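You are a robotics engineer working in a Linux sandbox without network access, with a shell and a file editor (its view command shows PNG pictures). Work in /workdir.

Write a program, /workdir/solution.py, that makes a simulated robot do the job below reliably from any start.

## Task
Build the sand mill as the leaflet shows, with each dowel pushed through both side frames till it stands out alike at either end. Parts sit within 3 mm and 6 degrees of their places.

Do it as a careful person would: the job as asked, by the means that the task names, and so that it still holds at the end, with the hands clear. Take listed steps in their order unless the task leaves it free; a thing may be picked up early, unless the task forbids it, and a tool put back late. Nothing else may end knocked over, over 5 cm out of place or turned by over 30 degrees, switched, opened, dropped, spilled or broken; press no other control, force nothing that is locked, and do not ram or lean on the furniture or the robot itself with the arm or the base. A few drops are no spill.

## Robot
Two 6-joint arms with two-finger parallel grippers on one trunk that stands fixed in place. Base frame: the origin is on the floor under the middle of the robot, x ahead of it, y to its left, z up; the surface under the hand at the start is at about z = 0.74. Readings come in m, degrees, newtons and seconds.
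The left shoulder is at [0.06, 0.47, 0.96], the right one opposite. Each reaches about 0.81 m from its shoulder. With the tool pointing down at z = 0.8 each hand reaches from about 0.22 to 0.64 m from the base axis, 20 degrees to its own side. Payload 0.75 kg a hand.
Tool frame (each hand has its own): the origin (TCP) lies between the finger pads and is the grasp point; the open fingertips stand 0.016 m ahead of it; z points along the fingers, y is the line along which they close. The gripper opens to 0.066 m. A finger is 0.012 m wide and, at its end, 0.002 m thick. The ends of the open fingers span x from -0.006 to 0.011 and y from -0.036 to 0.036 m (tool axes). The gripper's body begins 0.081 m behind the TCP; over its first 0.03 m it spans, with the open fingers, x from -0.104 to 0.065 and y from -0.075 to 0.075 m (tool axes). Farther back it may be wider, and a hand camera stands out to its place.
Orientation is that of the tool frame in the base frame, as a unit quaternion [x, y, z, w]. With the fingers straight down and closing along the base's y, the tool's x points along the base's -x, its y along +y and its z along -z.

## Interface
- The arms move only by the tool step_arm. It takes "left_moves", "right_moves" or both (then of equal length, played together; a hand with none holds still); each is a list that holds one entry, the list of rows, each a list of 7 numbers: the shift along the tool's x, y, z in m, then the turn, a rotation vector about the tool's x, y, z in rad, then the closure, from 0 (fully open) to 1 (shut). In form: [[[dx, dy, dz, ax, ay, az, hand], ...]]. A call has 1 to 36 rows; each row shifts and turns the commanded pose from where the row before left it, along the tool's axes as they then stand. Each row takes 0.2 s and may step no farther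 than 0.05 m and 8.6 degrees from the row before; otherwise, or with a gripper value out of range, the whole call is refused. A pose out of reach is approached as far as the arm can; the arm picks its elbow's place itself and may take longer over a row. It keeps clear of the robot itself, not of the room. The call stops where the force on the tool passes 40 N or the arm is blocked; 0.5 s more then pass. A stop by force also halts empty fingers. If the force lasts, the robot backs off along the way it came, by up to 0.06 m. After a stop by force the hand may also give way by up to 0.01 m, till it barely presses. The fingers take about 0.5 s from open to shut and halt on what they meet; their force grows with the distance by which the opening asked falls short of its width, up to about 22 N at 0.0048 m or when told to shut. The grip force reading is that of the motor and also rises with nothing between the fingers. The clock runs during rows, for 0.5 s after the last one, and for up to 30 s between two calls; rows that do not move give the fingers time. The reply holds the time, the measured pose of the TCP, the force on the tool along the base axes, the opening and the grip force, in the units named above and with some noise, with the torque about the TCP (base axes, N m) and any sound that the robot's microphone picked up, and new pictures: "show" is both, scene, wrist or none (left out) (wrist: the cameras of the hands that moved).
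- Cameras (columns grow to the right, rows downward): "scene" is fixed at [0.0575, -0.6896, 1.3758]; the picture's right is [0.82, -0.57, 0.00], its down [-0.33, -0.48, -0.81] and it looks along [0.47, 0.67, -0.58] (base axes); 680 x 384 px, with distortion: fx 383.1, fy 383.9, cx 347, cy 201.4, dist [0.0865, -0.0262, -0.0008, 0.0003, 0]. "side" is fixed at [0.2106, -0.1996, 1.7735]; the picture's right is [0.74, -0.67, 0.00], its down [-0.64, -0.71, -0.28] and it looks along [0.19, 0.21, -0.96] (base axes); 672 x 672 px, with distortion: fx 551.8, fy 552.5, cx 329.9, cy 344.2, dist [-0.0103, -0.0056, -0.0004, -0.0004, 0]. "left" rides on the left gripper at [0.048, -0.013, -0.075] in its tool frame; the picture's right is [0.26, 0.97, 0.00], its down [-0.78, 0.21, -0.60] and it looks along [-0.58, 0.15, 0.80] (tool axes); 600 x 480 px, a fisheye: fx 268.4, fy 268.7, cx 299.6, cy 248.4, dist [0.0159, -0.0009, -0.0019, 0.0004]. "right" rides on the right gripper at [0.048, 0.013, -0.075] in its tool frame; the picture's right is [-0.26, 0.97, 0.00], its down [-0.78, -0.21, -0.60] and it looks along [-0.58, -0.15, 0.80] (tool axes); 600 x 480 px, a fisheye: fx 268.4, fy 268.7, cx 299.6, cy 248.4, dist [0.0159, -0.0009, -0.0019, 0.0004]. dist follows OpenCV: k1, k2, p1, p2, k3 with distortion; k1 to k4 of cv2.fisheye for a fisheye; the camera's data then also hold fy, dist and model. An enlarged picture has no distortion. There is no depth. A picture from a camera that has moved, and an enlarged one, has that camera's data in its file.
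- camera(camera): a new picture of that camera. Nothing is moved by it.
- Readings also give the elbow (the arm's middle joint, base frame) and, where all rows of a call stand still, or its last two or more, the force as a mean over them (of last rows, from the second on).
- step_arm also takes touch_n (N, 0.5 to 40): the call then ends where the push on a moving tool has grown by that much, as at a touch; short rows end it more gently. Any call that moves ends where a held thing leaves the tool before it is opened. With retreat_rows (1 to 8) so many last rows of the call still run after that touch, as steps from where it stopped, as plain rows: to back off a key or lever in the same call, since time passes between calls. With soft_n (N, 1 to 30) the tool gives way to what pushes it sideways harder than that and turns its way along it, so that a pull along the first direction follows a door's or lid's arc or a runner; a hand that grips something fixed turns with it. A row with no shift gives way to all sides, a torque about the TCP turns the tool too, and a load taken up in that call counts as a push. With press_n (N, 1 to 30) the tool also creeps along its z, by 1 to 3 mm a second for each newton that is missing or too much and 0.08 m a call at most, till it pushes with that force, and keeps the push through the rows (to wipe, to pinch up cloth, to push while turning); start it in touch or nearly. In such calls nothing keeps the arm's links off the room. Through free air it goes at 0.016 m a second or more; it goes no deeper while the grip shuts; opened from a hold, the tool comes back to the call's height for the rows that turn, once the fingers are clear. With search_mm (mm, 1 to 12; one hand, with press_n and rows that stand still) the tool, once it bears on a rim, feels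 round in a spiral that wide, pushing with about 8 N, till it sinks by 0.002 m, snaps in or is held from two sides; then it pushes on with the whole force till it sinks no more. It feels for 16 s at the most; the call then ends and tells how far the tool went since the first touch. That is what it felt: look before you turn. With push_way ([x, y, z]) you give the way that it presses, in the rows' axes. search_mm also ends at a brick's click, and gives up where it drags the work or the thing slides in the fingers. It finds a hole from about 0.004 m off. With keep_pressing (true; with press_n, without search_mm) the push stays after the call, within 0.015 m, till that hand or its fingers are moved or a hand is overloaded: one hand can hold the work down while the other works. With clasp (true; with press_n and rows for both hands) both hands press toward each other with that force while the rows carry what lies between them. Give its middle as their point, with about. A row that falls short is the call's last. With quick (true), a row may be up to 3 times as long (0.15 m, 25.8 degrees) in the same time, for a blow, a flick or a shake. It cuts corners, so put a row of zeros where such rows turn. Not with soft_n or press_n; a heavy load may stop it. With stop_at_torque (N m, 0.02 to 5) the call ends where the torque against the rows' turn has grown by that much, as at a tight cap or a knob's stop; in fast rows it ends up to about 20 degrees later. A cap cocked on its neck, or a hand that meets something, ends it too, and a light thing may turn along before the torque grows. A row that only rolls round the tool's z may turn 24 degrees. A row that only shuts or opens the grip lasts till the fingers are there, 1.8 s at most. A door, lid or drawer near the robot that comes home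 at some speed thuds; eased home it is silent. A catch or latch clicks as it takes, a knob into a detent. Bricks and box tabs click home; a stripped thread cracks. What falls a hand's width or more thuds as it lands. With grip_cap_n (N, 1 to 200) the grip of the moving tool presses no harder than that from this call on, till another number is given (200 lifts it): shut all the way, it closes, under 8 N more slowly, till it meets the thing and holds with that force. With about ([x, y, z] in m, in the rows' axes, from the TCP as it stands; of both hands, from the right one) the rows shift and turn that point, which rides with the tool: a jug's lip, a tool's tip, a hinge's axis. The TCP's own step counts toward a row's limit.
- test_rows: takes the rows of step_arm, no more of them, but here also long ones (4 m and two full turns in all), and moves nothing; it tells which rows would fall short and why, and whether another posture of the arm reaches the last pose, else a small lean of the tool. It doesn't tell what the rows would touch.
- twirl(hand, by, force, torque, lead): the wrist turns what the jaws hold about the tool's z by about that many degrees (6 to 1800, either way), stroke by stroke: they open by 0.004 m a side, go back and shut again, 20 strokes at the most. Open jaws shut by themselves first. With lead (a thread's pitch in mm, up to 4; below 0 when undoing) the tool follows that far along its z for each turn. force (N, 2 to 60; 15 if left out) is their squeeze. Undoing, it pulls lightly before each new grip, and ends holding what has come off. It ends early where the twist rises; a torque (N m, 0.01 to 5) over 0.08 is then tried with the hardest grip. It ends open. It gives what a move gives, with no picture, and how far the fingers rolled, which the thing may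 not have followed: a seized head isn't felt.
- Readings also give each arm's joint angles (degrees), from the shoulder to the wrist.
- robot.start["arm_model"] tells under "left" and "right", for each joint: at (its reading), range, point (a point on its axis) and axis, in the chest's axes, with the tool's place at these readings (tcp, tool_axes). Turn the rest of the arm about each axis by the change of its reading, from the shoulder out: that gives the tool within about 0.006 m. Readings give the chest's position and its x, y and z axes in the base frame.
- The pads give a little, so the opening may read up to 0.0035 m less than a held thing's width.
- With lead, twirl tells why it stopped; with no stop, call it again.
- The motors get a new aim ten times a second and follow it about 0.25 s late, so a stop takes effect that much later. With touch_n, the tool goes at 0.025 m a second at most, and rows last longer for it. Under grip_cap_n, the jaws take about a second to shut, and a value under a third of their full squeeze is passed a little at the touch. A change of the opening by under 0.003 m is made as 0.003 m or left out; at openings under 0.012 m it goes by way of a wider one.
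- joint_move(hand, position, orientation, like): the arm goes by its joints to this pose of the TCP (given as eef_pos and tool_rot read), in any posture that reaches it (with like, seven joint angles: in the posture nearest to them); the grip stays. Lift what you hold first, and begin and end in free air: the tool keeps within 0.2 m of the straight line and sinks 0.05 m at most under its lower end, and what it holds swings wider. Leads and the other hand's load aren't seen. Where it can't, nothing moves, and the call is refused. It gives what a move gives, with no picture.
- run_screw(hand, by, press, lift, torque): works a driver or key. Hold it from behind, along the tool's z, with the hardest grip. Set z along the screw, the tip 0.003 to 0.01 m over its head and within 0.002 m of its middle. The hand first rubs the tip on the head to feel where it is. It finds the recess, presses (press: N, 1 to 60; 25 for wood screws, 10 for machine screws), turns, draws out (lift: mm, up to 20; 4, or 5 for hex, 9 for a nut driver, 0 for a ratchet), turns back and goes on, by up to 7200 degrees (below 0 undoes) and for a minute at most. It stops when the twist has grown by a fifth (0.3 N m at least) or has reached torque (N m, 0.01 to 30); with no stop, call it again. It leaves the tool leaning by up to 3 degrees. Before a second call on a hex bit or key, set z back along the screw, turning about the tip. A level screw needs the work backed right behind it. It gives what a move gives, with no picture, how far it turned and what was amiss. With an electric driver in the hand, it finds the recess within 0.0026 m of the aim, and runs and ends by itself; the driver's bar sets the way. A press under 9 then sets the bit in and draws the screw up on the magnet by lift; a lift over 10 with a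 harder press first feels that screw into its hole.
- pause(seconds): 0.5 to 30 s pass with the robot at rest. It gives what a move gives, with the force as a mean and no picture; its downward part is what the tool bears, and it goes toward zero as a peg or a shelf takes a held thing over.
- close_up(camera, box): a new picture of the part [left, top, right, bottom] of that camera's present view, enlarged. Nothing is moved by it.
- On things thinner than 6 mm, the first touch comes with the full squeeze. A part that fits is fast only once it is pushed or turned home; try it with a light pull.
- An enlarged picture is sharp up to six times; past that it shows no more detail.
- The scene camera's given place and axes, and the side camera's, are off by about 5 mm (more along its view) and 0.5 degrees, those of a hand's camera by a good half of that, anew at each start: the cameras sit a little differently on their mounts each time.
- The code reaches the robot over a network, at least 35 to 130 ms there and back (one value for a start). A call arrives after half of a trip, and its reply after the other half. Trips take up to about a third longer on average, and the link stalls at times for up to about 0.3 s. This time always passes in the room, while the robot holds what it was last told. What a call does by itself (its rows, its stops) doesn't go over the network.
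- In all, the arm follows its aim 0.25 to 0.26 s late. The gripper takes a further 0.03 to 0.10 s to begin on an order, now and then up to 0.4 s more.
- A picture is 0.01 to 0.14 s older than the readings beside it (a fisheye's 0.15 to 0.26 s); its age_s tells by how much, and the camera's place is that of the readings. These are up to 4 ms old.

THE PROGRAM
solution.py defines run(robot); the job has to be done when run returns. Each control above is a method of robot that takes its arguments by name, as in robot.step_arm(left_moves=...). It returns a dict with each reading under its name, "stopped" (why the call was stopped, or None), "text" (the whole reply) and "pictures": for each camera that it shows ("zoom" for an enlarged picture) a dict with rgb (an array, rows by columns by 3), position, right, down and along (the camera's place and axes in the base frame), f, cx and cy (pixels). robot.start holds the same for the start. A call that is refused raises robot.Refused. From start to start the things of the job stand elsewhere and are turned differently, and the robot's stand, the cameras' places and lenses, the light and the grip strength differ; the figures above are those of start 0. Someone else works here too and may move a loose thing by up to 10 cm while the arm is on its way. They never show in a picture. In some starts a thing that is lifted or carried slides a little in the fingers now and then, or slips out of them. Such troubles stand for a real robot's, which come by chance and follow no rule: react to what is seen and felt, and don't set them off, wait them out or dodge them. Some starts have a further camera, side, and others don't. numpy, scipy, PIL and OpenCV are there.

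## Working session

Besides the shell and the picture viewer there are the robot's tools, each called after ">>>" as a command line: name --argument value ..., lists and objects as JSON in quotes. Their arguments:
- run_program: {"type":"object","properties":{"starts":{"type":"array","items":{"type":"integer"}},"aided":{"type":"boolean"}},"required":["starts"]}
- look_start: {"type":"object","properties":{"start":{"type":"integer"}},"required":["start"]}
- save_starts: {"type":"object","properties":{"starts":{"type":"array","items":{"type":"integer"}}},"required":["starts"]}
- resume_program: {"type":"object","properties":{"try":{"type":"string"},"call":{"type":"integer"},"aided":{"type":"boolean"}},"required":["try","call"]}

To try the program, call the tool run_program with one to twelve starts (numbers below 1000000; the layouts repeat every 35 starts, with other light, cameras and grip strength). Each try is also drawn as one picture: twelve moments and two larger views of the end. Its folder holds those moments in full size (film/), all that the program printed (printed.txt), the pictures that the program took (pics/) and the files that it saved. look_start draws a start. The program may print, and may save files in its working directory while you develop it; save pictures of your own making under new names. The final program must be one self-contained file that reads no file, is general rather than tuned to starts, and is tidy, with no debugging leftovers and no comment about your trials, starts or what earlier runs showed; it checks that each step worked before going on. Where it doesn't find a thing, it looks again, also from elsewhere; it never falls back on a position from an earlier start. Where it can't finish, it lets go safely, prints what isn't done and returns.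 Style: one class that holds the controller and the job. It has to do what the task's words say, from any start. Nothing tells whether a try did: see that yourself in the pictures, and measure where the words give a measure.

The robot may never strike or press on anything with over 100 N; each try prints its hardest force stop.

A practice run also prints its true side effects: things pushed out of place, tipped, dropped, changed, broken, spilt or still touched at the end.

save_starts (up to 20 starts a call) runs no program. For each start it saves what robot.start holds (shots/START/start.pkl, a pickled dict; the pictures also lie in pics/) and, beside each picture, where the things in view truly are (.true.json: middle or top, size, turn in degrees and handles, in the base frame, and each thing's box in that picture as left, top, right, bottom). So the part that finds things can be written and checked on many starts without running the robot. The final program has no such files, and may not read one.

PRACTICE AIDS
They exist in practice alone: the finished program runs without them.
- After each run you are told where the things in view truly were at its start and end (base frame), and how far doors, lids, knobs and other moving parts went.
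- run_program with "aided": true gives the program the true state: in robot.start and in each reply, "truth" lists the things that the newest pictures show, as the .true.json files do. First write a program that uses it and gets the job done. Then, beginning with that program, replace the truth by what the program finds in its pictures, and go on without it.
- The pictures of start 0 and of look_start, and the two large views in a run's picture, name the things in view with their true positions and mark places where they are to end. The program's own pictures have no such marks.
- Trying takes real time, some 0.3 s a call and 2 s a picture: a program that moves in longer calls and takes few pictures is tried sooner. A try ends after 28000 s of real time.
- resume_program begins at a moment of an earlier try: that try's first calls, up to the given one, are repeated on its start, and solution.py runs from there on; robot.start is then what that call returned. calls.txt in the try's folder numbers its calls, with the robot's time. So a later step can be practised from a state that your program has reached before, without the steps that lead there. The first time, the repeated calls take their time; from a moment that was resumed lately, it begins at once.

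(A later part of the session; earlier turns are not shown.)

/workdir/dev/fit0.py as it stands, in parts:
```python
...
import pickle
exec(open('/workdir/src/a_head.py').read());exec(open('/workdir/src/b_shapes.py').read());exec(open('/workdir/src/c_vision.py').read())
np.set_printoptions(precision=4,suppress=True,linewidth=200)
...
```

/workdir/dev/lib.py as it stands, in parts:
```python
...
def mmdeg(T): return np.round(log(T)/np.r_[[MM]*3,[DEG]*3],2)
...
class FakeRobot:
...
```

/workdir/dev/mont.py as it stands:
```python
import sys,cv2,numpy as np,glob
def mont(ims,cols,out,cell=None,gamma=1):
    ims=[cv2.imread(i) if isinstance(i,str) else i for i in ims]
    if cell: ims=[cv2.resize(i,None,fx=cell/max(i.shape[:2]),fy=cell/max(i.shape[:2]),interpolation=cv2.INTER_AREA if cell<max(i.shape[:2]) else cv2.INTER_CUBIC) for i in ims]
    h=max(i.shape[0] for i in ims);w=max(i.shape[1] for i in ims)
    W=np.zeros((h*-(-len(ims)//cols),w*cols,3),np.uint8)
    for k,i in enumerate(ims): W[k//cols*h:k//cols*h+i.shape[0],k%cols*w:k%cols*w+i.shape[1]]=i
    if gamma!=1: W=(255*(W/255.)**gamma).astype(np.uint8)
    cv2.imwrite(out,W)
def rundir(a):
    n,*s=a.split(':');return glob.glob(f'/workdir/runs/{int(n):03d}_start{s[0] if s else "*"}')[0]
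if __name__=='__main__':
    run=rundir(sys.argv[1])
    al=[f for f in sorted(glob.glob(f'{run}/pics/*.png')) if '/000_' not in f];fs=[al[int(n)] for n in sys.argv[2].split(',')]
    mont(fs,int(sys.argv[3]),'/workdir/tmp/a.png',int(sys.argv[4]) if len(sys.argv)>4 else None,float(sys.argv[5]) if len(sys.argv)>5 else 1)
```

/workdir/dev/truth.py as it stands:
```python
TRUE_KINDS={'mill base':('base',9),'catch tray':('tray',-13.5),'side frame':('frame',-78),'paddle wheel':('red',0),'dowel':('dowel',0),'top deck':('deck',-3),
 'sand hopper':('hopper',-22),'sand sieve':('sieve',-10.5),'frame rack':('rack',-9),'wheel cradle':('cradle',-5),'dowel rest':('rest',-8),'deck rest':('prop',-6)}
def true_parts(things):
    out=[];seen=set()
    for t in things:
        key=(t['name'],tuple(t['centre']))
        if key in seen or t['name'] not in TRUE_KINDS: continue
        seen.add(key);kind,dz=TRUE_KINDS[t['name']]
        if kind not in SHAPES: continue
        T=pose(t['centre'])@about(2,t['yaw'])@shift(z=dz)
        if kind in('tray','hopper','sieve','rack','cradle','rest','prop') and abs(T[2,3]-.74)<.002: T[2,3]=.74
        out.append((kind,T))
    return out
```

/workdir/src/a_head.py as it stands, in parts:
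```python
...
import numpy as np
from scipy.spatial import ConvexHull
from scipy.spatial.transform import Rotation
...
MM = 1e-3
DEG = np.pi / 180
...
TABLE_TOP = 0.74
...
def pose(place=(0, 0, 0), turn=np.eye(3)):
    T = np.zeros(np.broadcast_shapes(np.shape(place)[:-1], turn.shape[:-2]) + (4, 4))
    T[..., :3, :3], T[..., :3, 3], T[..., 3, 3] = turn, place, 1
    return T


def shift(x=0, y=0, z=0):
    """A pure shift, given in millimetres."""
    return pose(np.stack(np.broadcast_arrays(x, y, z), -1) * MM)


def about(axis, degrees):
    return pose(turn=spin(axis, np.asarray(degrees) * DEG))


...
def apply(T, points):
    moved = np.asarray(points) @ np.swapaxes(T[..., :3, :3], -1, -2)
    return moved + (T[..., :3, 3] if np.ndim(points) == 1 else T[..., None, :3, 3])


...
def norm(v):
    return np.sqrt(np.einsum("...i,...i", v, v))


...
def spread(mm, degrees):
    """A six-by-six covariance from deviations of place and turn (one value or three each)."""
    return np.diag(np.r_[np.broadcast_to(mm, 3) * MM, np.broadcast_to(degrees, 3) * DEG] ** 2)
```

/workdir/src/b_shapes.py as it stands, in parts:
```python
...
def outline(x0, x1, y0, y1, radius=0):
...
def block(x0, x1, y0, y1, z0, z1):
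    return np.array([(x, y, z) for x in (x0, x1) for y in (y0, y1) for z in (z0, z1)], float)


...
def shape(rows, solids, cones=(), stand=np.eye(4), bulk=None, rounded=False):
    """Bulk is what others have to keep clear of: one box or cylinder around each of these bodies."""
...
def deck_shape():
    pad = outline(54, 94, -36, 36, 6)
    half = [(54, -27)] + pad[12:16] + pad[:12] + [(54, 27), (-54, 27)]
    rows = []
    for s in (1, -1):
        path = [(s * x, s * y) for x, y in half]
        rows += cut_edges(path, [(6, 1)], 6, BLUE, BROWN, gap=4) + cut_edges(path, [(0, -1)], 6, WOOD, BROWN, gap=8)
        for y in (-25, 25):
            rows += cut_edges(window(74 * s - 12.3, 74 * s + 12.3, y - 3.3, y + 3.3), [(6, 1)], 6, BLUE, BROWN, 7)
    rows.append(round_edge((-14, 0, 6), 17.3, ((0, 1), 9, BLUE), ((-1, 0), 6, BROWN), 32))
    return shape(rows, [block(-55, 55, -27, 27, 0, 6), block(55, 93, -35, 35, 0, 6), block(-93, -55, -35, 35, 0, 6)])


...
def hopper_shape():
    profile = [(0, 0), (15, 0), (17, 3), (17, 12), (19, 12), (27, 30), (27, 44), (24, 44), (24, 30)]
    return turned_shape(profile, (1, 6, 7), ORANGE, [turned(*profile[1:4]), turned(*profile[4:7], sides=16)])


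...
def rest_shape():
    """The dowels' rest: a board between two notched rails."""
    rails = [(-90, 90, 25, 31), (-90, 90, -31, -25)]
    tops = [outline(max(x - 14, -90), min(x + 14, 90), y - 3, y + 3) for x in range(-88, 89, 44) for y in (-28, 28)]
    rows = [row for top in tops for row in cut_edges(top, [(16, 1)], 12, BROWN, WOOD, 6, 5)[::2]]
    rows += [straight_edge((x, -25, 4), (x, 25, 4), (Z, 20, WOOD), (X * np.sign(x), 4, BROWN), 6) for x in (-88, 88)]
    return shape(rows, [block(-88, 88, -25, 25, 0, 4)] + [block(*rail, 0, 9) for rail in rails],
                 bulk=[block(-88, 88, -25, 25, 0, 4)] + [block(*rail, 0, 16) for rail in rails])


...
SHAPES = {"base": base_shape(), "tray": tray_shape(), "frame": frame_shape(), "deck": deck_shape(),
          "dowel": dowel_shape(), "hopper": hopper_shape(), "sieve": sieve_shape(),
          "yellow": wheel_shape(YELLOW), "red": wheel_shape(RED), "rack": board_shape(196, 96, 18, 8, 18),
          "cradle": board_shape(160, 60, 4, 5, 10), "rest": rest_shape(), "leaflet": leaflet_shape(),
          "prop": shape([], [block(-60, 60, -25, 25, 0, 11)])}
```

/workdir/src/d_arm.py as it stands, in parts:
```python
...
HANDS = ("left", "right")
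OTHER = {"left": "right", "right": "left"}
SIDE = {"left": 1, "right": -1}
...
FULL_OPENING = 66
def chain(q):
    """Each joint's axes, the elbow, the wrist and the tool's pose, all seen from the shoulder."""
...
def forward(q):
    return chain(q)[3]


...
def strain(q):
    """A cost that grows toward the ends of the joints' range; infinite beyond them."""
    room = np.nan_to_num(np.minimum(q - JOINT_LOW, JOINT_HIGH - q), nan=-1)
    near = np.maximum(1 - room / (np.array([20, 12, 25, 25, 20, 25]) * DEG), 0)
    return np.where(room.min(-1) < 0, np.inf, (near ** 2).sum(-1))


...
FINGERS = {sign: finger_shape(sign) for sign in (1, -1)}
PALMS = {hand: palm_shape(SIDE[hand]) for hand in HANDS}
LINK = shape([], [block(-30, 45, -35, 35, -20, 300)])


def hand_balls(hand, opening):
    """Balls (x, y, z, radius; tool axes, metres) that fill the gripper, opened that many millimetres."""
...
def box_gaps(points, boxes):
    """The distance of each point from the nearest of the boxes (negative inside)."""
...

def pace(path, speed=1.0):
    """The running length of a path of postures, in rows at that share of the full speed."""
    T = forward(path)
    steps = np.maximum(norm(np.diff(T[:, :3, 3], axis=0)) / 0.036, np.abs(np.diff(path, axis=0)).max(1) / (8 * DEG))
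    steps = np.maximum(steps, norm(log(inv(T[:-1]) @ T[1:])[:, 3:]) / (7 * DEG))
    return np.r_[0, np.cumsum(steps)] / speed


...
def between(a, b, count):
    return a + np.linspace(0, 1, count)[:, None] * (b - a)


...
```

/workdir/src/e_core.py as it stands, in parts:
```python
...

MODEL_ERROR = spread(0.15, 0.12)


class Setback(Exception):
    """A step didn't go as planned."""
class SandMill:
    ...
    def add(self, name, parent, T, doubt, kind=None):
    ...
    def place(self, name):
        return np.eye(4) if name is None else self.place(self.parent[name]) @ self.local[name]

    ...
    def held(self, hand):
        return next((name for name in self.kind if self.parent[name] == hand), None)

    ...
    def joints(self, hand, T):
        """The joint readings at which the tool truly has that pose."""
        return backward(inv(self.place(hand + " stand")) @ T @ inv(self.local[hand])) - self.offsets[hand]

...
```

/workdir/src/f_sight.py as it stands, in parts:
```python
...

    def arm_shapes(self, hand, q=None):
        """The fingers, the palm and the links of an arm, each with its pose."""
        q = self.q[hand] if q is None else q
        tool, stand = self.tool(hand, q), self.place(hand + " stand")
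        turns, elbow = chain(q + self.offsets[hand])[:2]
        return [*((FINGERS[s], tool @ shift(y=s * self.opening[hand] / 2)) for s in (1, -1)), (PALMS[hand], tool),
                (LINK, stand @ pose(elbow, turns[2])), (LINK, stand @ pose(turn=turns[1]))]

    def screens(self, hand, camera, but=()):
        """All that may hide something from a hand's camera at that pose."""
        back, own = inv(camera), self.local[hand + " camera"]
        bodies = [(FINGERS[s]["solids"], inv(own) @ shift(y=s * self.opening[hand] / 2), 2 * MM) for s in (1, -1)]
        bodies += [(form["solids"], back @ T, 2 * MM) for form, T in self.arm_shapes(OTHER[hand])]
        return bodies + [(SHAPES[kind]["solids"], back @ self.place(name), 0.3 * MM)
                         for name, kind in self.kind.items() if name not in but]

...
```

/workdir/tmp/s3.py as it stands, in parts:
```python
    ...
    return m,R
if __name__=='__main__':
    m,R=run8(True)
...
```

```bash
cd /workdir && python3 - <<'E'
s=open('src/b_shapes.py').read()
s=s.replace("(17, 12), (19, 12), (27, 30), (27, 44), (24, 44), (24, 30)]","(17, 12), (20, 12), (27, 28), (27, 44), (24, 44), (24, 28)]")
s=s.replace("outline(max(x - 14, -90), min(x + 14, 90), y - 3, y + 3)","outline(max(x - 16, -88), min(x + 16, 88), y - 3, y + 3)")
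open('src/b_shapes.py','w').write(s)
s=open('src/d_arm.py').read()
s=s.replace('''LINK = shape([], [block(-30, 45, -35, 35, -20, 300)])
''','''LINK = shape([], [block(-30, 45, -35, 35, -20, 300)])
FURNITURE = shape([], [block(100, 1100, -900, 900, 700, 740), block(-200, 172, -620, 620, 770, 835),
                       block(-40, 140, 380, 560, 835, 1000), block(-40, 140, -560, -380, 835, 1000)])
''')
s=s.replace('''def pace(''','''def boxes_of(shapes):
    return np.concatenate([T @ form["boxes"] for form, T in shapes]), np.concatenate([form["sizes"] for form, _ in shapes])


def hand_shapes(hand, tool, opening):
    return [*((FINGERS[s], tool @ shift(y=s * opening / 2)) for s in (1, -1)), (PALMS[hand], tool)]


def pace(''')
open('src/d_arm.py','w').write(s)
s=open('src/f_sight.py').read()
a=s.index("    def arm_shapes");b=s.index("    def screens")
s=s[:a]+'''    def arm_shapes(self, hand):
        """The fingers, the palm and the links of an arm, each with its pose."""
        stand = self.place(hand + " stand")
        turns, elbow = chain(self.q[hand] + self.offsets[hand])[:2]
        return hand_shapes(hand, self.place(hand), self.opening[hand]) + [
            (LINK, stand @ pose(elbow, turns[2])), (LINK, stand @ pose(turn=turns[1]))]

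'''+s[b:]
open('src/f_sight.py','w').write(s)
E
cat > src/d_holds.py <<'E'


# ---------------------------------------------------------------- ways to hold the parts

ALL_ROUND = range(-165, 181, 15)
SLACK = 14


def pinches(points, closing, way, width, bite, tilts, cost=0.0, rolls=(0, 180)):
    """Holds that close along an axis on one of these points. The fingers come along the given way, or
    tilted about that axis, and their tips reach past the point by the bite."""
    axes = pose(turn=np.column_stack([np.cross(closing, way), closing, way]))
    pad = np.array([3.5, 0, 16 - bite])
    return [(shift(*point) @ axes @ about(1, tilt) @ about(2, roll) @ shift(*-pad), width, pad * MM, cost)
            for point in points for tilt in tilts for roll in rolls]


def hold_set(kind, holds, axis=None, flip=None):
    """Keeps the holds in which the hand is clear of the part. A round part has an axis; flip is an axis
    about which half a turn leaves the part as it was."""
    own = boxes_of([(SHAPES[kind], np.eye(4))])
    kept = []
    for hold in holds:
        balls = hand_balls("left", min(hold[1] + SLACK, FULL_OPENING))
        if (box_gaps(apply(hold[0], balls[:, :3]), own) - balls[:, 3]).min() > 1.5 * MM:
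            kept.append(hold)
    return dict(zip(("tool", "width", "pad", "cost"), map(np.array, zip(*kept))), axis=axis, flip=flip)


def symmetries(kind, step=10):
    holds = HOLDS[kind]
    turns = np.eye(4)[None] if holds["axis"] is None else about(holds["axis"], np.arange(0, 360, step))
    return turns if holds["flip"] is None else np.concatenate([turns, turns @ about(holds["flip"], 180)])


def wheel_holds(kind):
    return hold_set(kind, pinches([(0, 0, 22)], Y, -Z, 38, 6, [0], rolls=[0])
                    + pinches([(0, -16, 0)], X, Y, 56, 8, (0, 20, 40), 1), axis=1, flip=2)


def cup_holds(kind, height, bite):
    return hold_set(kind, pinches([(0, 0, height)], X, -Z, 54, bite, range(0, 181, 15)), axis=2)


# The dowel's first hold is the one that it is pushed in with: at its very end, the camera facing its tip.
HOLDS = {
    "base": hold_set("base", pinches([(0, 37.8, -5)], Y, -Z, 36.4, 4, range(-45, 46, 15))
                     + pinches([(-25, 37.8, -5), (25, 37.8, -5)], Y, -Z, 36.4, 4, range(-45, 46, 15), 1.5)
                     + pinches([(78.3, 0, -5)], X, -Z, 47.4, 4, range(-45, 46, 15), 1.5), flip=2),
    "tray": hold_set("tray", pinches([(0, 0, 21)], Y, -Z, 38, 5, range(-60, 61, 15))
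                     + pinches([(-32, 0, 21), (32, 0, 21)], Y, -Z, 38, 5, range(-60, 61, 30), 1)
                     + pinches([(-32, 0, 8), (32, 0, 8)], Y, Z, 38, 5, (-30, 0, 30), 1)
                     + pinches([(-32, 16, 13.5), (32, 16, 13.5)], Z, -Y, 27, 5, (-30, 0, 30), 1), flip=2),
    "frame": hold_set("frame", pinches([(-10, 0, 96)], Y, -Z, 6, 8, range(-30, 46, 15))
                      + pinches([(-42, 0, 96), (10, 0, 58)], Y, -Z, 6, 8, range(-30, 46, 15), 1)
                      + pinches([(-74, 0, 120), (74, 0, 120), (-74, 0, 60), (74, 0, 60)], Y, -Z, 6, 8, range(-90, 91, 45), 2)
                      + [hold for way in (Y, -Y) for hold in pinches([(5, 0, 51.5)], Z, way, 31, 1.5, (-20, 0, 20), 1)
                         + pinches([(74, 0, 90)], X, way, 32, 1.5, (-20, 0, 20), 2)]),
    "deck": hold_set("deck", pinches([(0, 0, 3)], Y, -Z, 54, 6, range(-45, 46, 15))
                     + pinches([(-25, 0, 3), (25, 0, 3)], Y, -Z, 54, 6, range(-45, 46, 15), 1)
                     + [hold for way in (Z, -Z) for hold in
                        pinches([(-28, 0, 3), (0, 0, 3), (28, 0, 3)], Y, way, 54, 1.5, (0,), 2)]),
    "dowel": hold_set("dowel", pinches([(0, -40.5, 0)], X, -Z, 10, 6.5, [57], rolls=[0])
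                      + pinches([(0, 12, 0)], X, -Z, 10, 5, range(-30, 31, 15), 0.3)
                      + pinches([(0, 40, 0)], X, -Z, 10, 5, range(-30, 31, 15), 0.6)
                      + pinches([(0, 25, 0)], X, -Z, 10, 3, range(-30, 31, 15), 1), axis=1, flip=2),
    "yellow": wheel_holds("yellow"), "red": wheel_holds("red"),
    "hopper": cup_holds("hopper", 36, 6), "sieve": cup_holds("sieve", 14, 4)}
E
cat > src/g_plan.py <<'E'

    # ------------------------------------------------------------ finding room

    def obstacles(self, hand=None, but=()):
        """Boxes around all that stands on the table and, for a hand, around the other arm and its load."""
        shapes = [(FURNITURE, np.eye(4))] + (self.arm_shapes(OTHER[hand]) if hand else [])
        return boxes_of(shapes + [(SHAPES[kind], self.place(name)) for name, kind in self.kind.items() if name not in but
                                  and (self.parent[name] not in HANDS or self.parent[name] == OTHER.get(hand))])

    def gaps(self, hand, q, boxes, opening=None):
        """For each posture, how near the arm comes to the boxes: as it is now, or empty and opened so far."""
        balls, load = hand_balls(hand, self.opening[hand] if opening is None else opening), self.held(hand)
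        if load and opening is None:
            points = apply(self.local[load], SHAPES[self.kind[load]]["points"])
            balls = np.vstack([balls, np.c_[points, np.zeros(len(points))]])
        _, elbow, wrist, T = chain(q + self.offsets[hand])
        forearm = elbow[..., None, :] + np.linspace(0, 0.85, 6)[:, None] * (wrist - elbow)[..., None, :]
        points = apply(self.place(hand + " stand"), np.concatenate([apply(T, balls[:, :3]), forearm], -2))
        return (box_gaps(points, boxes) - np.r_[balls[:, 3], [0.04] * 6]).min(-1)

    def route(self, hand, goal):
        """Postures to go by, so that the arm keeps its distance all the way; None if none are found."""
        boxes, ends = self.obstacles(hand), np.array([self.q[hand], goal])
        tools, room = self.tool(hand, ends), self.gaps(hand, ends, boxes)
        near = [shift(z=up) @ tools @ shift(z=-back) for up, back in ((40, 0), (90, 0), (150, 0), (0, 50), (50, 70))]
        mixed = ends[0] + self.dice.choice([0, 0.5, 1], (60, 1)) * (ends[1] - ends[0])
        mixed[:, 1] -= self.dice.uniform(5, 50, 60) * DEG
        mixed[15:] += self.dice.normal(0, 1, (45, 6)) * [20, 5, 15, 15, 15, 30] * DEG
        nodes = np.vstack([self.joints(hand, np.concatenate(near)), mixed, self.parked(hand)])
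        nodes = nodes[np.isfinite(strain(nodes))]
        nodes = np.vstack([ends, nodes[self.gaps(hand, nodes, boxes) > min(CLEARANCE, room.min() + 8 * MM)]])
        costs = (np.abs(nodes - nodes[:, None]) * [3, 3, 2, 1, 1, 1]).max(-1) + 0.5
        checked = set()
        for _ in range(300):
            lengths, before = dijkstra(costs, indices=1, return_predecessors=True)
            if np.isinf(lengths[0]):
                break
            stops = [0]
            while stops[-1] != 1:
                stops.append(before[stops[-1]])
            for a, b in zip(stops, stops[1:]):
                if (a, b) not in checked:
                    path = between(nodes[a], nodes[b], int(costs[a, b] * 12))
                    apart = norm((self.tool(hand, path)[:, None] - tools)[..., :3, :] @ [0.05, 0.05, 0.05, 1])
                    if (self.gaps(hand, path, boxes) < (room - 2 * MM + 0.15 * apart).min(1).clip(max=CLEARANCE)).any():
                        costs[a, b] = costs[b, a] = np.inf
                        break
                    checked.add((a, b))
            else:
                return nodes[stops[1:]]
        return None

    def parked(self, hand):
        return np.array([15 * SIDE[hand], -45, 115, 0, 75, 0]) * DEG

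    def efforts(self, hand, tools, widths, extra, boxes, away):
        """The cost of working at each tool pose: with open fingers from behind, and laden along `away`."""
        backs = tools @ shift(z=-np.array([0, 20, 60]).reshape((3,) + (1,) * (tools.ndim - 2)))
        q = self.joints(hand, np.concatenate([backs, (pose(away) @ tools)[None]]))
        cost = strain(q).mean(0) + extra + 0.6 * (1 + tools[..., 2, 2])
        cost[~(np.abs(q - q[0]).max((0, -1)) < 40 * DEG) | (backs[2, ..., 2, 3] < TABLE_TOP + 0.02)] = np.inf
        cost[cost > np.sort(cost, None)[:1500][-1]] = np.inf
        widths = np.broadcast_to(widths, cost.shape)
        for width in np.unique(widths[np.isfinite(cost)]):
            some = np.isfinite(cost) & (widths == width)
            gap = self.gaps(hand, q[:3, some], boxes, min(width + SLACK, FULL_OPENING)).min(0)
            cost[some] += np.where(gap > 0.5 * MM, 2 * np.maximum(1 - gap / (6 * MM), 0) ** 2, np.inf)
        return cost

    def worth(self, name, targets, away, hands=HANDS, extra=0):
        """For each hand and hold, the cost of putting the part at the best of these targets."""
        kind = self.kind[name]
        holds, boxes = HOLDS[kind], self.obstacles(but=[name])
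        tools = targets[:, None, None] @ symmetries(kind)[:, None] @ holds["tool"]
        extra = np.reshape(extra, (-1, 1, 1)) + holds["cost"]
        return {hand: self.efforts(hand, tools, holds["width"], extra + (0 if hand in hands else np.inf), boxes, away)
                .min((0, 1)) for hand in HANDS}

    def passes(self, kind, giver, tool, width, value):
        """The cost of each hold (symmetry by hold) for the hand that takes over from one at that tool pose."""
        holds, boxes = HOLDS[kind], boxes_of(hand_shapes(giver, tool, width + SLACK))
        tools = symmetries(kind, 15)[:, None] @ holds["tool"]
        cost = np.zeros(tools.shape[:2]) + value + holds["cost"]
        for j in np.flatnonzero(np.isfinite(value)):
            balls = hand_balls(OTHER[giver], min(holds["width"][j] + SLACK, FULL_OPENING))
            gap = (box_gaps(apply(tools[:, j], balls[:, :3]), boxes) - balls[:, 3]).min(-1)
            cost[:, j] += np.where(gap > 12 * MM, 4 + 2 * np.maximum(1 - gap / 0.05, 0), np.inf)
        return cost

    def with_passes(self, kind, value, rounds):
        """The worth of each hold if the part may be passed from hand to hand first."""
        holds = HOLDS[kind]
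        for _ in range(rounds):
            value = {hand: np.minimum(value[hand], [self.passes(kind, hand, tool, width, value[OTHER[hand]]).min()
                                                    for tool, width in zip(holds["tool"], holds["width"])])
                     for hand in HANDS}
        return value

    def best_grasp(self, name, value, hands):
        """The cost, the hand, the hold and the tool's pose (in the part's axes), and how far that is askew."""
        kind = self.kind[name]
        holds, boxes = HOLDS[kind], self.obstacles()
        best = (np.inf, None, None, None, None)
        for penalty, skews in SKEWS:
            if best[0] < penalty + min(value[hand].min() for hand in hands):
                break
            askew = pose(holds["pad"]) @ skews[:, None] @ pose(-holds["pad"])
            grasps = (symmetries(kind)[:, None] @ holds["tool"])[:, None] @ askew
            for hand in hands:
                cost = self.efforts(hand, self.place(name) @ grasps, holds["width"], value[hand] + penalty, boxes, LIFT * Z)
                i, k, j = np.unravel_index(cost.argmin(), cost.shape)
                if cost[i, k, j] < best[0]:
                    best = (cost[i, k, j], hand, j, grasps[i, k, j], askew[k, j])
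        return best
E
python3 - <<'E'
s=open('/workdir/src/e_core.py').read()
s=s.replace('MODEL_ERROR = spread(0.15, 0.12)\n','''MODEL_ERROR = spread(0.15, 0.12)
CLEARANCE, LIFT = 22 * MM, 30 * MM
SKEWS = ((0, np.eye(4)[None]), (2, about(0, [-6, 6])), (5, about(0, [-12, 12])))
''')
open('/workdir/src/e_core.py','w').write(s)
s=open('/workdir/src/a_head.py').read()
s=s.replace('from scipy.spatial import ConvexHull','from scipy.sparse.csgraph import dijkstra\nfrom scipy.spatial import ConvexHull')
open('/workdir/src/a_head.py','w').write(s)
E
cat >> dev/lib.py <<'E'
def fake(s):
    m=SandMill(FakeRobot(pickle.load(open(f'/workdir/shots/{s}/start.pkl','rb'))));n={}
    for kind,T in true_parts(layout_things(s)):
        n[kind]=n.get(kind,0)+1
        m.add(kind+(f' {n[kind]}' if kind in('frame','dowel','red') else ''),None,T,spread(.5,.5),kind)
    return m
E
cat > tmp/p1.py <<'E'
t0=__import__('time').time()
exec(open('/workdir/dev/lib.py').read())
print('import',time.time()-t0,{k:len(v['tool']) for k,v in HOLDS.items()})
print(HOLDS['dowel']['tool'][0]);print(forward(fake(0).parked('left')))
for s in range(35):
    m=fake(s);out=[];t0=time.time()
    for name,kind in m.kind.items():
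        if kind not in HOLDS: continue
        r=[m.best_grasp(name,{h:HOLDS[kind]['cost'] for h in HANDS},[h])[0] for h in HANDS]
        out.append(f"{name[:2]} "+'/'.join('-' if np.isinf(x) else f'{x:.1f}' for x in r))
    print(s,*out,f'{time.time()-t0:.1f}s',sep='  ')
E
python3 tmp/p1.py
```

```text
import 0.4915804862976074 {'base': 24, 'tray': 62, 'frame': 43, 'deck': 54, 'dowel': 31, 'yellow': 7, 'red': 7, 'hopper': 26, 'sieve': 26}
[[ 0.      1.      0.      0.    ]
 [ 0.5446  0.      0.8387 -0.0504]
 [ 0.8387  0.     -0.5446  0.0022]
 [ 0.      0.      0.      1.    ]]
[[-0.7912 -0.2588  0.554   0.2187]
 [-0.212   0.9659  0.1485  0.0586]
 [-0.5736  0.     -0.8192  0.1933]
 [ 0.      0.      0.      1.    ]]
0  ba 0.4/0.5  tr 0.0/-  fr 0.0/-  fr 0.0/-  re -/0.1  re -/0.0  do 1.9/0.3  do 4.4/0.3  do -/0.3  do -/0.3  de -/0.0  ho 0.0/-  si -/-  0.8s
1  ba 1.2/7.9  tr 0.0/0.4  fr 0.0/-  fr 0.0/-  re 0.2/0.0  re 2.6/0.0  do 1.7/0.3  do 1.9/0.3  do -/0.3  do -/0.3  de -/0.4  ho 0.0/-  si 0.0/-  0.9s
2  ba 0.4/1.2  tr 0.0/-  fr 0.0/-  fr 0.0/-  re 1.3/0.0  re 0.0/-  do 0.3/0.3  do 0.3/0.3  do 0.4/0.3  do 0.9/0.3  de -/0.0  ho 0.0/-  si 0.0/0.0  1.1s
3  ba 0.9/0.4  tr 0.0/5.5  fr 0.1/-  fr 0.0/-  re 0.0/0.4  re -/0.0  do -/0.3  do -/0.3  do -/0.3  do -/0.4  de -/0.0  ho 0.0/-  si 0.0/-  0.9s
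4  ba -/2.9  tr 0.2/0.0  fr 0.0/-  fr 0.0/-  re 0.5/0.0  re -/0.2  do -/0.3  do -/0.3  do -/0.3  do -/0.3  de -/0.0  ho 0.0/3.6  si 0.0/0.2  0.9s
5  ba 0.9/-  tr 0.0/-  fr 0.2/-  fr 0.0/-  re 0.0/0.0  re -/0.0  do 0.3/0.3  do 0.6/0.3  do 1.2/0.3  do 1.4/0.3  de -/2.7  ho 0.0/-  si 0.0/-  0.7s
6  ba 0.5/-  tr 0.0/-  fr 0.0/-  fr 0.0/-  re 0.0/0.0  re -/0.0  do 2.1/0.3  do 7.6/0.3  do -/0.3  do -/0.3  de -/0.0  ho 0.0/-  si 0.0/0.1  0.9s
7  ba 0.4/0.5  tr 0.0/0.3  fr 0.0/-  fr 0.0/-  re 0.1/-  re -/0.0  do 1.0/0.3  do 4.0/0.3  do -/0.3  do -/0.3  de -/0.0  ho 0.0/0.6  si 0.0/-  0.9s
8  ba 0.4/2.1  tr 0.5/-  fr 0.0/-  fr 0.0/-  re -/0.0  re -/0.0  do -/0.3  do -/0.3  do -/0.3  do -/0.3  de -/0.1  ho 0.7/-  si 0.0/-  0.9s
9  ba -/4.1  tr 0.1/0.0  fr 0.0/2.4  fr 0.0/2.2  re -/0.0  re -/0.0  do -/0.3  do -/0.3  do -/0.3  do -/0.3  de -/2.5  ho 0.0/-  si 0.1/-  0.9s
10  ba -/0.4  tr 0.0/0.1  fr 0.5/2.2  fr 0.0/2.2  re -/0.0  re 0.1/0.0  do -/0.4  do -/0.4  do -/0.4  do -/0.4  de -/0.0  ho 0.0/0.8  si 0.0/-  0.9s
11  ba 0.4/-  tr 0.0/-  fr 0.0/-  fr 0.0/-  re 0.0/0.1  re -/0.0  do 0.9/0.3  do 2.4/0.3  do -/0.3  do -/0.3  de -/0.0  ho 0.0/0.1  si 0.0/0.0  0.9s
12  ba 0.4/-  tr 0.0/-  fr 0.0/-  fr 0.0/-  re -/0.0  re 0.1/1.4  do 0.4/0.3  do 0.9/0.3  do 3.9/0.3  do -/0.3  de -/0.0  ho 0.0/0.0  si 0.0/-  1.0s
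13  ba 0.9/-  tr 0.0/-  fr 0.0/-  fr 0.0/-  re -/0.0  re -/0.0  do 0.5/0.3  do 1.2/0.3  do 2.1/0.3  do 4.1/0.3  de -/0.5  ho 0.0/-  si 0.1/-  0.8s
14  ba 0.4/-  tr 0.0/-  fr 2.0/-  fr 0.0/-  re 1.7/-  re 1.3/0.0  do 2.2/0.3  do -/0.3  do -/0.3  do -/0.3  de -/0.1  ho 0.0/0.4  si 0.0/0.0  0.8s
15  ba 0.4/0.9  tr 0.0/-  fr 0.0/-  fr 0.0/-  re -/0.0  re 1.3/0.0  do 2.4/0.3  do -/0.3  do -/0.3  do -/0.3  de -/0.0  ho 0.0/-  si 0.1/0.1  0.9s
16  ba 2.2/-  tr 0.1/0.0  fr 0.0/-  fr 0.0/-  re 0.0/0.0  re -/0.0  do -/0.3  do -/0.3  do -/0.3  do -/0.4  de -/0.0  ho 0.0/-  si 0.0/-  1.0s
17  ba 0.5/0.9  tr 0.0/0.0  fr 0.0/-  fr 0.0/-  re 0.2/1.5  re -/0.0  do 2.0/0.3  do 4.9/0.3  do -/0.3  do -/0.3  de -/-  ho -/-  si 0.0/-  0.8s
18  ba 2.8/2.5  tr 0.1/0.0  fr 0.0/-  fr 0.0/-  re -/0.0  re -/2.1  do 1.1/0.3  do 2.1/0.3  do 4.5/0.3  do -/0.3  de -/0.0  ho 0.0/-  si 0.0/-  0.9s
19  ba 0.4/0.4  tr 0.0/-  fr 0.0/-  fr 0.0/-  re -/0.0  re -/0.1  do -/0.3  do -/0.3  do -/0.4  do -/0.4  de -/0.0  ho 0.0/-  si 0.0/-  0.9s
20  ba 3.7/0.4  tr -/-  fr 0.0/-  fr 0.0/8.2  re 0.2/0.0  re -/0.0  do -/0.3  do -/0.4  do -/0.4  do -/0.4  de -/0.0  ho 0.0/-  si 0.0/0.0  1.0s
21  ba 0.4/7.7  tr 0.0/0.0  fr 0.0/-  fr 0.0/-  re -/0.0  re 0.2/0.0  do -/0.3  do -/0.3  do -/0.3  do -/0.3  de -/0.0  ho 0.0/-  si -/0.1  1.0s
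22  ba 2.3/1.1  tr 0.0/1.2  fr 0.0/-  fr 0.0/-  re -/0.1  re 0.3/0.0  do -/0.3  do -/0.3  do -/0.4  do -/0.4  de -/0.0  ho 0.0/0.0  si 0.0/-  0.9s
23  ba 1.2/0.5  tr -/-  fr 0.0/-  fr 0.0/8.2  re 3.3/6.8  re -/0.0  do -/0.3  do -/0.3  do -/0.3  do -/0.3  de -/0.0  ho 0.0/-  si 0.1/0.0  0.8s
24  ba 0.4/3.7  tr 0.0/0.0  fr 1.8/-  fr 0.0/-  re -/0.0  re 0.1/0.0  do 1.7/0.3  do 2.3/0.3  do -/0.3  do -/0.3  de -/0.0  ho 0.0/-  si 0.0/-  0.9s
25  ba 0.4/0.9  tr 0.0/-  fr 0.0/-  fr 0.0/-  re 0.2/0.5  re 0.0/0.0  do 1.8/0.3  do -/0.3  do -/0.3  do -/0.3  de -/0.0  ho 0.0/0.4  si 0.0/-  1.0s
26  ba 0.4/1.2  tr 0.0/1.9  fr 0.0/-  fr 0.0/-  re 0.0/0.0  re 0.5/0.0  do 4.4/0.3  do -/0.3  do -/0.4  do -/0.4  de -/0.0  ho 0.0/0.2  si 0.0/0.0  1.2s
27  ba 0.4/0.5  tr 0.1/-  fr 0.0/-  fr 0.0/-  re 1.8/0.1  re -/0.0  do -/0.3  do -/0.3  do -/0.3  do -/0.4  de -/0.0  ho 0.0/-  si 0.0/-  1.1s
28  ba 0.5/2.5  tr 0.0/0.0  fr 0.0/-  fr 0.0/-  re 1.4/0.0  re 0.1/0.0  do -/0.3  do -/0.3  do -/0.3  do -/0.4  de -/0.0  ho 0.0/-  si 0.0/-  1.1s
29  ba 0.4/-  tr 0.0/-  fr 0.1/-  fr 0.0/-  re 1.6/0.2  re -/0.0  do 0.4/0.3  do 0.9/0.3  do 1.8/0.3  do 2.2/0.3  de -/0.2  ho 0.0/-  si 0.0/-  0.8s
30  ba 0.4/7.8  tr 0.0/-  fr 0.0/-  fr 0.0/-  re -/0.0  re 0.4/0.2  do 1.7/0.3  do 4.3/0.3  do -/0.3  do -/0.3  de -/-  ho 0.0/-  si 0.0/-  0.8s
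31  ba 0.4/-  tr 0.0/0.0  fr 0.0/-  fr 0.0/-  re 5.7/1.6  re -/0.0  do 1.2/0.3  do 2.5/0.3  do 7.8/0.3  do -/0.3  de 3.5/0.0  ho 0.0/-  si 0.0/-  1.1s
32  ba 0.9/0.4  tr 0.0/-  fr 0.0/-  fr 0.0/-  re 0.0/0.6  re -/0.0  do -/0.3  do -/0.3  do -/0.4  do -/0.4  de -/0.0  ho 0.0/0.7  si 0.2/-  1.0s
33  ba 0.5/-  tr 0.0/2.1  fr 0.0/-  fr 0.0/-  re -/0.0  re 0.4/0.8  do 2.2/0.3  do 4.5/0.3  do -/0.3  do -/0.3  de -/0.0  ho 0.0/-  si 0.1/0.0  1.0s
34  ba 0.4/-  tr 0.0/1.5  fr 0.0/-  fr 0.0/-  re -/0.0  re 0.0/0.0  do 0.3/0.3  do 0.4/0.3  do 0.7/0.3  do 1.7/0.3  de 7.4/0.4  ho 0.0/-  si 0.0/-  0.9s
```

```bash
cd /workdir && cat > tmp/p2.py <<'E'
exec(open('/workdir/dev/lib.py').read())
for s,n in((17,'deck'),(17,'hopper'),(20,'tray'),(23,'tray'),(30,'deck'),(9,'base'),(4,'base'),(5,'deck'),(14,'frame 1'),(14,'red 1'),(23,'red 1')):
    m=fake(s);T=m.place(n);print(s,n,T[:3,3].round(3),'yaw',round(np.degrees(np.arctan2(T[1,0],T[0,0]))),[(round(norm(T[:2,3]-m.shoulder[h][:2]),3),round(np.degrees(np.arctan2(*(T[:2,3]-m.shoulder[h][:2])[::-1])))) for h in HANDS],'rack',m.place('rack')[:2,3].round(3))
E
python3 tmp/p2.py
```

```text
17 deck [ 0.676 -0.16   0.752] yaw -67 [(np.float64(0.881), -46), (np.float64(0.69), 27)] rack [0.599 0.355]
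17 hopper [0.718 0.297 0.74 ] yaw -51 [(np.float64(0.68), -15), (np.float64(1.011), 49)] rack [0.599 0.355]Traceback (most recent call last):
  File "/workdir/tmp/p2.py", line 3, in <module>
    m=fake(s);T=m.place(n);print(s,n,T[:3,3].round(3),'yaw',round(np.degrees(np.arctan2(T[1,0],T[0,0]))),[(round(norm(T[:2,3]-m.shoulder[h][:2]),3),round(np.degrees(np.arctan2(*(T[:2,3]-m.shoulder[h][:2])[::-1])))) for h in HANDS],'rack',m.place('rack')[:2,3].round(3))
                                                                                                                                                                                                                                              ~~~~~~~^^^^^^^^
  File "/workdir/tmp/all.py", line 838, in place
    return np.eye(4) if name is None else self.place(self.parent[name]) @ self.local[name]
                                                     ~~~~~~~~~~~^^^^^^
KeyError: 'rack'
```

```bash
cd /workdir && sed -i "s/,'rack',m.place('rack')\[:2,3\].round(3))/,'frame',m.place('frame 1')[:2,3].round(3))/; s/round(norm(T\[:2,3\]-m.shoulder\[h\]\[:2\]),3)/float(round(norm(T[:2,3]-m.shoulder[h][:2]),3))/" tmp/p2.py && python3 tmp/p2.py
```

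```text
17 deck [ 0.676 -0.16   0.752] yaw -67 [(0.881, -46), (0.69, 27)] frame [0.626 0.356]
17 hopper [0.718 0.297 0.74 ] yaw -51 [(0.68, -15), (1.011, 49)] frame [0.626 0.356]
20 tray [0.608 0.103 0.74 ] yaw 106 [(0.66, -34), (0.793, 46)] frame [0.524 0.225]
23 tray [0.621 0.108 0.74 ] yaw 51 [(0.668, -33), (0.805, 46)] frame [0.495 0.238]
30 deck [ 0.688 -0.145  0.752] yaw -82 [(0.879, -44), (0.707, 27)] frame [0.616 0.377]
9 base [ 0.587 -0.033  0.758] yaw -18 [(0.729, -44), (0.684, 40)] frame [0.457 0.19 ]
4 base [ 0.623 -0.089  0.758] yaw 55 [(0.793, -45), (0.68, 34)] frame [0.503 0.294]
5 deck [ 0.624 -0.098  0.752] yaw -98 [(0.8, -45), (0.676, 33)] frame [0.663 0.421]
14 frame 1 [0.632 0.335 0.758] yaw -104 [(0.588, -13), (0.987, 55)] frame [0.632 0.335]
14 red 1 [0.655 0.071 0.768] yaw 99 [(0.716, -34), (0.804, 42)] frame [0.632 0.335]
23 red 1 [ 0.608 -0.04   0.768] yaw -21 [(0.749, -43), (0.696, 38)] frame [0.495 0.238]
```

```bash
cd /workdir && python3 - <<'E'
s=open('src/b_shapes.py').read()
s=s.replace('''    return shape(rows, [block(-55, 55, -27, 27, 0, 6), block(55, 93, -35, 35, 0, 6), block(-93, -55, -35, 35, 0, 6)])''',
'''    pieces = [(-55, 55, 17, 27), (-55, 55, -27, -17), (-55, -29, -17, 17), (1, 55, -17, 17), (55, 93, -35, 35), (-93, -55, -35, 35)]
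    return shape(rows, [block(*piece, 0, 6) for piece in pieces])''')
open('src/b_shapes.py','w').write(s)
s=open('src/d_holds.py').read()
s=s.replace('''                     + pinches([(-32, 0, 8), (32, 0, 8)], Y, Z''','''                     + pinches([(52.7, 0, 23)], X, -Z, 2.6, 5, range(-45, 46, 15), 2)
                     + pinches([(-32, 0, 8), (32, 0, 8)], Y, Z''')
s=s.replace('''                     + [hold for way in (Z, -Z) for hold in
''','''                     + pinches([(-14, 22, 3), (-14, -22, 3)], Y, -Z, 10.5, 4, (-20, 0, 20), 2)
                     + [hold for way in (Z, -Z) for hold in
''')
open('src/d_holds.py','w').write(s)
s=open('src/e_core.py').read()
s=s.replace("SKEWS = ((0, np.eye(4)[None]), (2, about(0, [-6, 6])), (5, about(0, [-12, 12])))\n","")
open('src/e_core.py','w').write(s)
s=open('src/g_plan.py').read()
s=s.replace('''        for penalty, skews in SKEWS:
            if best[0] < penalty + min(value[hand].min() for hand in hands):
                break
            askew = pose(holds["pad"]) @ skews[:, None] @ pose(-holds["pad"])
''','''        for skew in range(0, 37, 6):
            if best[0] < skew / 3 + min(value[hand].min() for hand in hands):
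                break
            reaches = holds["width"] / 2 * np.sin(skew * DEG) < 16.5 - holds["pad"][:, 2] / MM
            penalty = np.where(reaches, skew / 3, np.inf)
            askew = pose(holds["pad"]) @ about(0, sorted({skew, -skew}))[:, None] @ pose(-holds["pad"])
''')
s=s.replace('''        q = self.joints(hand, np.concatenate([backs, (pose(away) @ tools)[None]]))''','''        q = self.joints(hand, np.concatenate([backs, (pose(backing(tools, away)) @ tools)[None]]))''')
open('src/g_plan.py','w').write(s)
open('src/d_arm.py','a').write('''

def backing(tool, line):
    """The vector along that line which leads back from the tool."""
    return line * -np.sign(tool[..., :3, 2] @ line)[..., None]
''')
E
cat > tmp/p3.py <<'E'
exec(open('/workdir/dev/lib.py').read())
for s,n in((17,'deck'),(20,'tray'),(23,'tray'),(30,'deck'),(5,'deck'),(9,'deck')):
    m=fake(s);r=m.best_grasp(n,{h:HOLDS[m.kind[n]]['cost'] for h in HANDS},HANDS);print(s,n,r[:3],r[4] is not None and mmdeg(r[4])[3:])
m=SandMill(FakeRobot(pickle.load(open(f'/workdir/shots/0/start.pkl','rb'))))
def steps(B):
    for n in list(m.kind): m.kind.pop(n)
    out=[]
    def put(n,k,T): m.add(n,None,B@T,spread(1,1),k)
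    def W(n,k,T,away,hand,only=None):
        put(n,k,T);v=m.worth(n,(B@T)[None],away,[hand])[hand];out.append(v.min() if only is None else v[only].min())
    put('base','base',np.eye(4));put('f1','frame',shift(y=25));W('f2','frame',shift(y=-25),.05*Z,'left')
    W('y','yellow',shift(25,0,55),.07*Z,'right',[0]);W('d1','dowel',shift(25,0,55),.11*B[:3,1],'left',[0])
    W('r','red',shift(-25,0,95),.07*Z,'right',[0])
    W('deck','deck',shift(z=140),.05*Z,'right');W('p1','dowel',shift(74,0,152),.11*B[:3,1],'left',[0]);W('p2','dowel',shift(-74,0,152),.11*B[:3,1],'left',[0])
    W('h','hopper',shift(-14,0,134),.04*Z,'left');W('s','sieve',shift(-14,0,171),.04*Z,'left')
    return out
if __name__=='__main__':
    print(np.round(steps(pose((.38,0,.758))),1))
    R={}
    for yaw in(-60,-30,0,30,60,90,120,150,180,210):
        print('yaw',yaw)
        for x in(.28,.34,.40,.46,.52):
            row=[]
            for y in(.25,.18,.11,.04,-.03,-.1,-.17):
                c=R[x,y,yaw]=steps(pose((x,y,.758))@about(2,yaw));row.append(f'{sum(c):5.1f}' if np.isfinite(sum(c)) else ' '+''.join('fydrDppHS'[i] for i in np.flatnonzero(np.isinf(c)))[:4].rjust(4))
            print(x,*row)
    pickle.dump(R,open('/workdir/tmp/map.pkl','wb'))
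E
time python3 tmp/p3.py
```

```text
17 deck (np.float64(10.398404505981237), 'right', np.int64(50)) [-24.   0.   0.]
20 tray (np.float64(12.82082230122452), 'left', np.int64(42)) [-30.   0.   0.]
23 tray (np.float64(3.044303911561348), 'left', np.int64(38)) [0. 0. 0.]
30 deck (np.float64(12.660561346523682), 'right', np.int64(53)) [30.  0.  0.]
5 deck (np.float64(2.721595244489888), 'right', np.int64(13)) [6. 0. 0.]
9 deck (np.float64(2.482715353104415), 'right', np.int64(10)) [-6.  0.  0.]
[0.  1.2 0.4 0.2 0.  1.1 1.1 0.  0. ]
yaw -60
0.28   yrD    yr    yr     p     p    dp   dpp
0.34   yrD   yrD    yr    dp    dp   dpp   dpp
0.4   yrD   yrD   yrD  ydrp   dpp   dpp   dpp
0.46   yrD   yrD  yrDp  yrDp  ydrp   dpp   dpp
0.52   yrD   yrD  yrDp  yrDp  ydrD  ydrp   dpp
yaw -30
0.28   yrD   yrD   yrD   3.0   2.9   3.1     p
0.34   yrD   yrD   yrD     r   2.9     p     p
0.4   yrD   yrD   yrD   yrD     p     p    dp
0.46  yrDp  yrDp  yrDp  yrDp   yrp    dp   dpp
0.52  yrDp  ydrD  ydrD  ydrD  ydrD  ydpp   dpp
yaw 0
0.28  yrDp  yrDp    yr   3.0   3.1   5.8   6.4
0.34   yrD   yrD   yrD   4.3   3.0   5.6     f
0.4   yrD   yrD   yrD     y   4.5   5.8     f
0.46   yrD   yrD   yrD    yr     y     f    fp
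0.52   yrD   yrD   yrD    yr    yp    fp   fdp
yaw 30
0.28  yrDp   yrp     y   4.4     p    fp     p
0.34  yrDp   yrp    yp     p    pp   fpp   fpp
0.4   yrD   yrD   yrp    yp     p    pp   fpp
0.46   yrD   yrD    yr    yp     p    pp   fpp
0.52   yrD   yrD    yr   yrp    yp    pp  fdpp
yaw 60
0.28  ydrp  ydrp    yd     d     d     d     d
0.34  ydrD  ydrp    yd     d     d     d     d
0.4  yrDp   yrp     y     y   6.3   5.7     p
0.46   yrD  yrDp   yrp     y   7.6   6.0     p
0.52  yrDp  yrDp  fyrp   yrp    yp   8.3  fdpH
yaw 90
0.28   yrp   ydr    yd     d     d    dp    dp
0.34  ydrD   ydr    yd     d     d    dp    dp
0.4  ydrD   ydr   ydr    yd     d    dp    dp
0.46   yrD   yrD    yr     y    yp     p     p
0.52   yrD   yrD   yrD    yr    yp     p  fdpp
yaw 120
0.28   yrD    yr     y     p     p     p   dpp
0.34   yrD   yrD    yr     p    dp   dpp   dpp
0.4  ydrD  ydrD  ydrD   ydp   dpp  fdpp   dpp
0.46   yrD   yrD  yrDp  yrDp  ydpp   dpp   dpp
0.52   yrD   yrD  yrDp  yrDp  ydrD  ydrp  dppH
yaw 150
0.28   yrD   yrD   yrD   2.9   2.9   3.0     p
0.34   yrD   yrD   yrD     r   2.9     p     p
0.4   yrD   yrD   yrD   yrD     p     p     p
0.46  yrDp  yrDp  yrDp  yrDp   yrp     p   dpp
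0.52  yrDp  yrDp  yrDp  yrDp  yrDp   dpp  dppH
yaw 180
0.28  yrDp  yrDp    yr   3.1   3.1   3.5   6.4
0.34   yrD   yrD   yrD   4.0   2.9   5.3   6.0
0.4   yrD   yrD   yrD    yr   3.4   5.4   6.2
0.46   yrD   yrD   yrD    yr   6.4   5.7     p
0.52   yrD   yrD   yrD    yr   yrp     p   pHS
yaw 210
0.28  ydrD  ydrp   ydr     d    dp    dp   fdp
0.34  yrDp   yrp   yrp     p    pp   fpp   fpp
0.4   yrD   yrD   yrp    yp     p    pp    pp
0.46   yrD   yrD    yr   yrp    fp   fpp  fypp
0.52   yrD   yrD    yr   yrp   yrp  fypp  fydp
real	2m40.924s
user	4m54.300s
sys	0m2.759s
```

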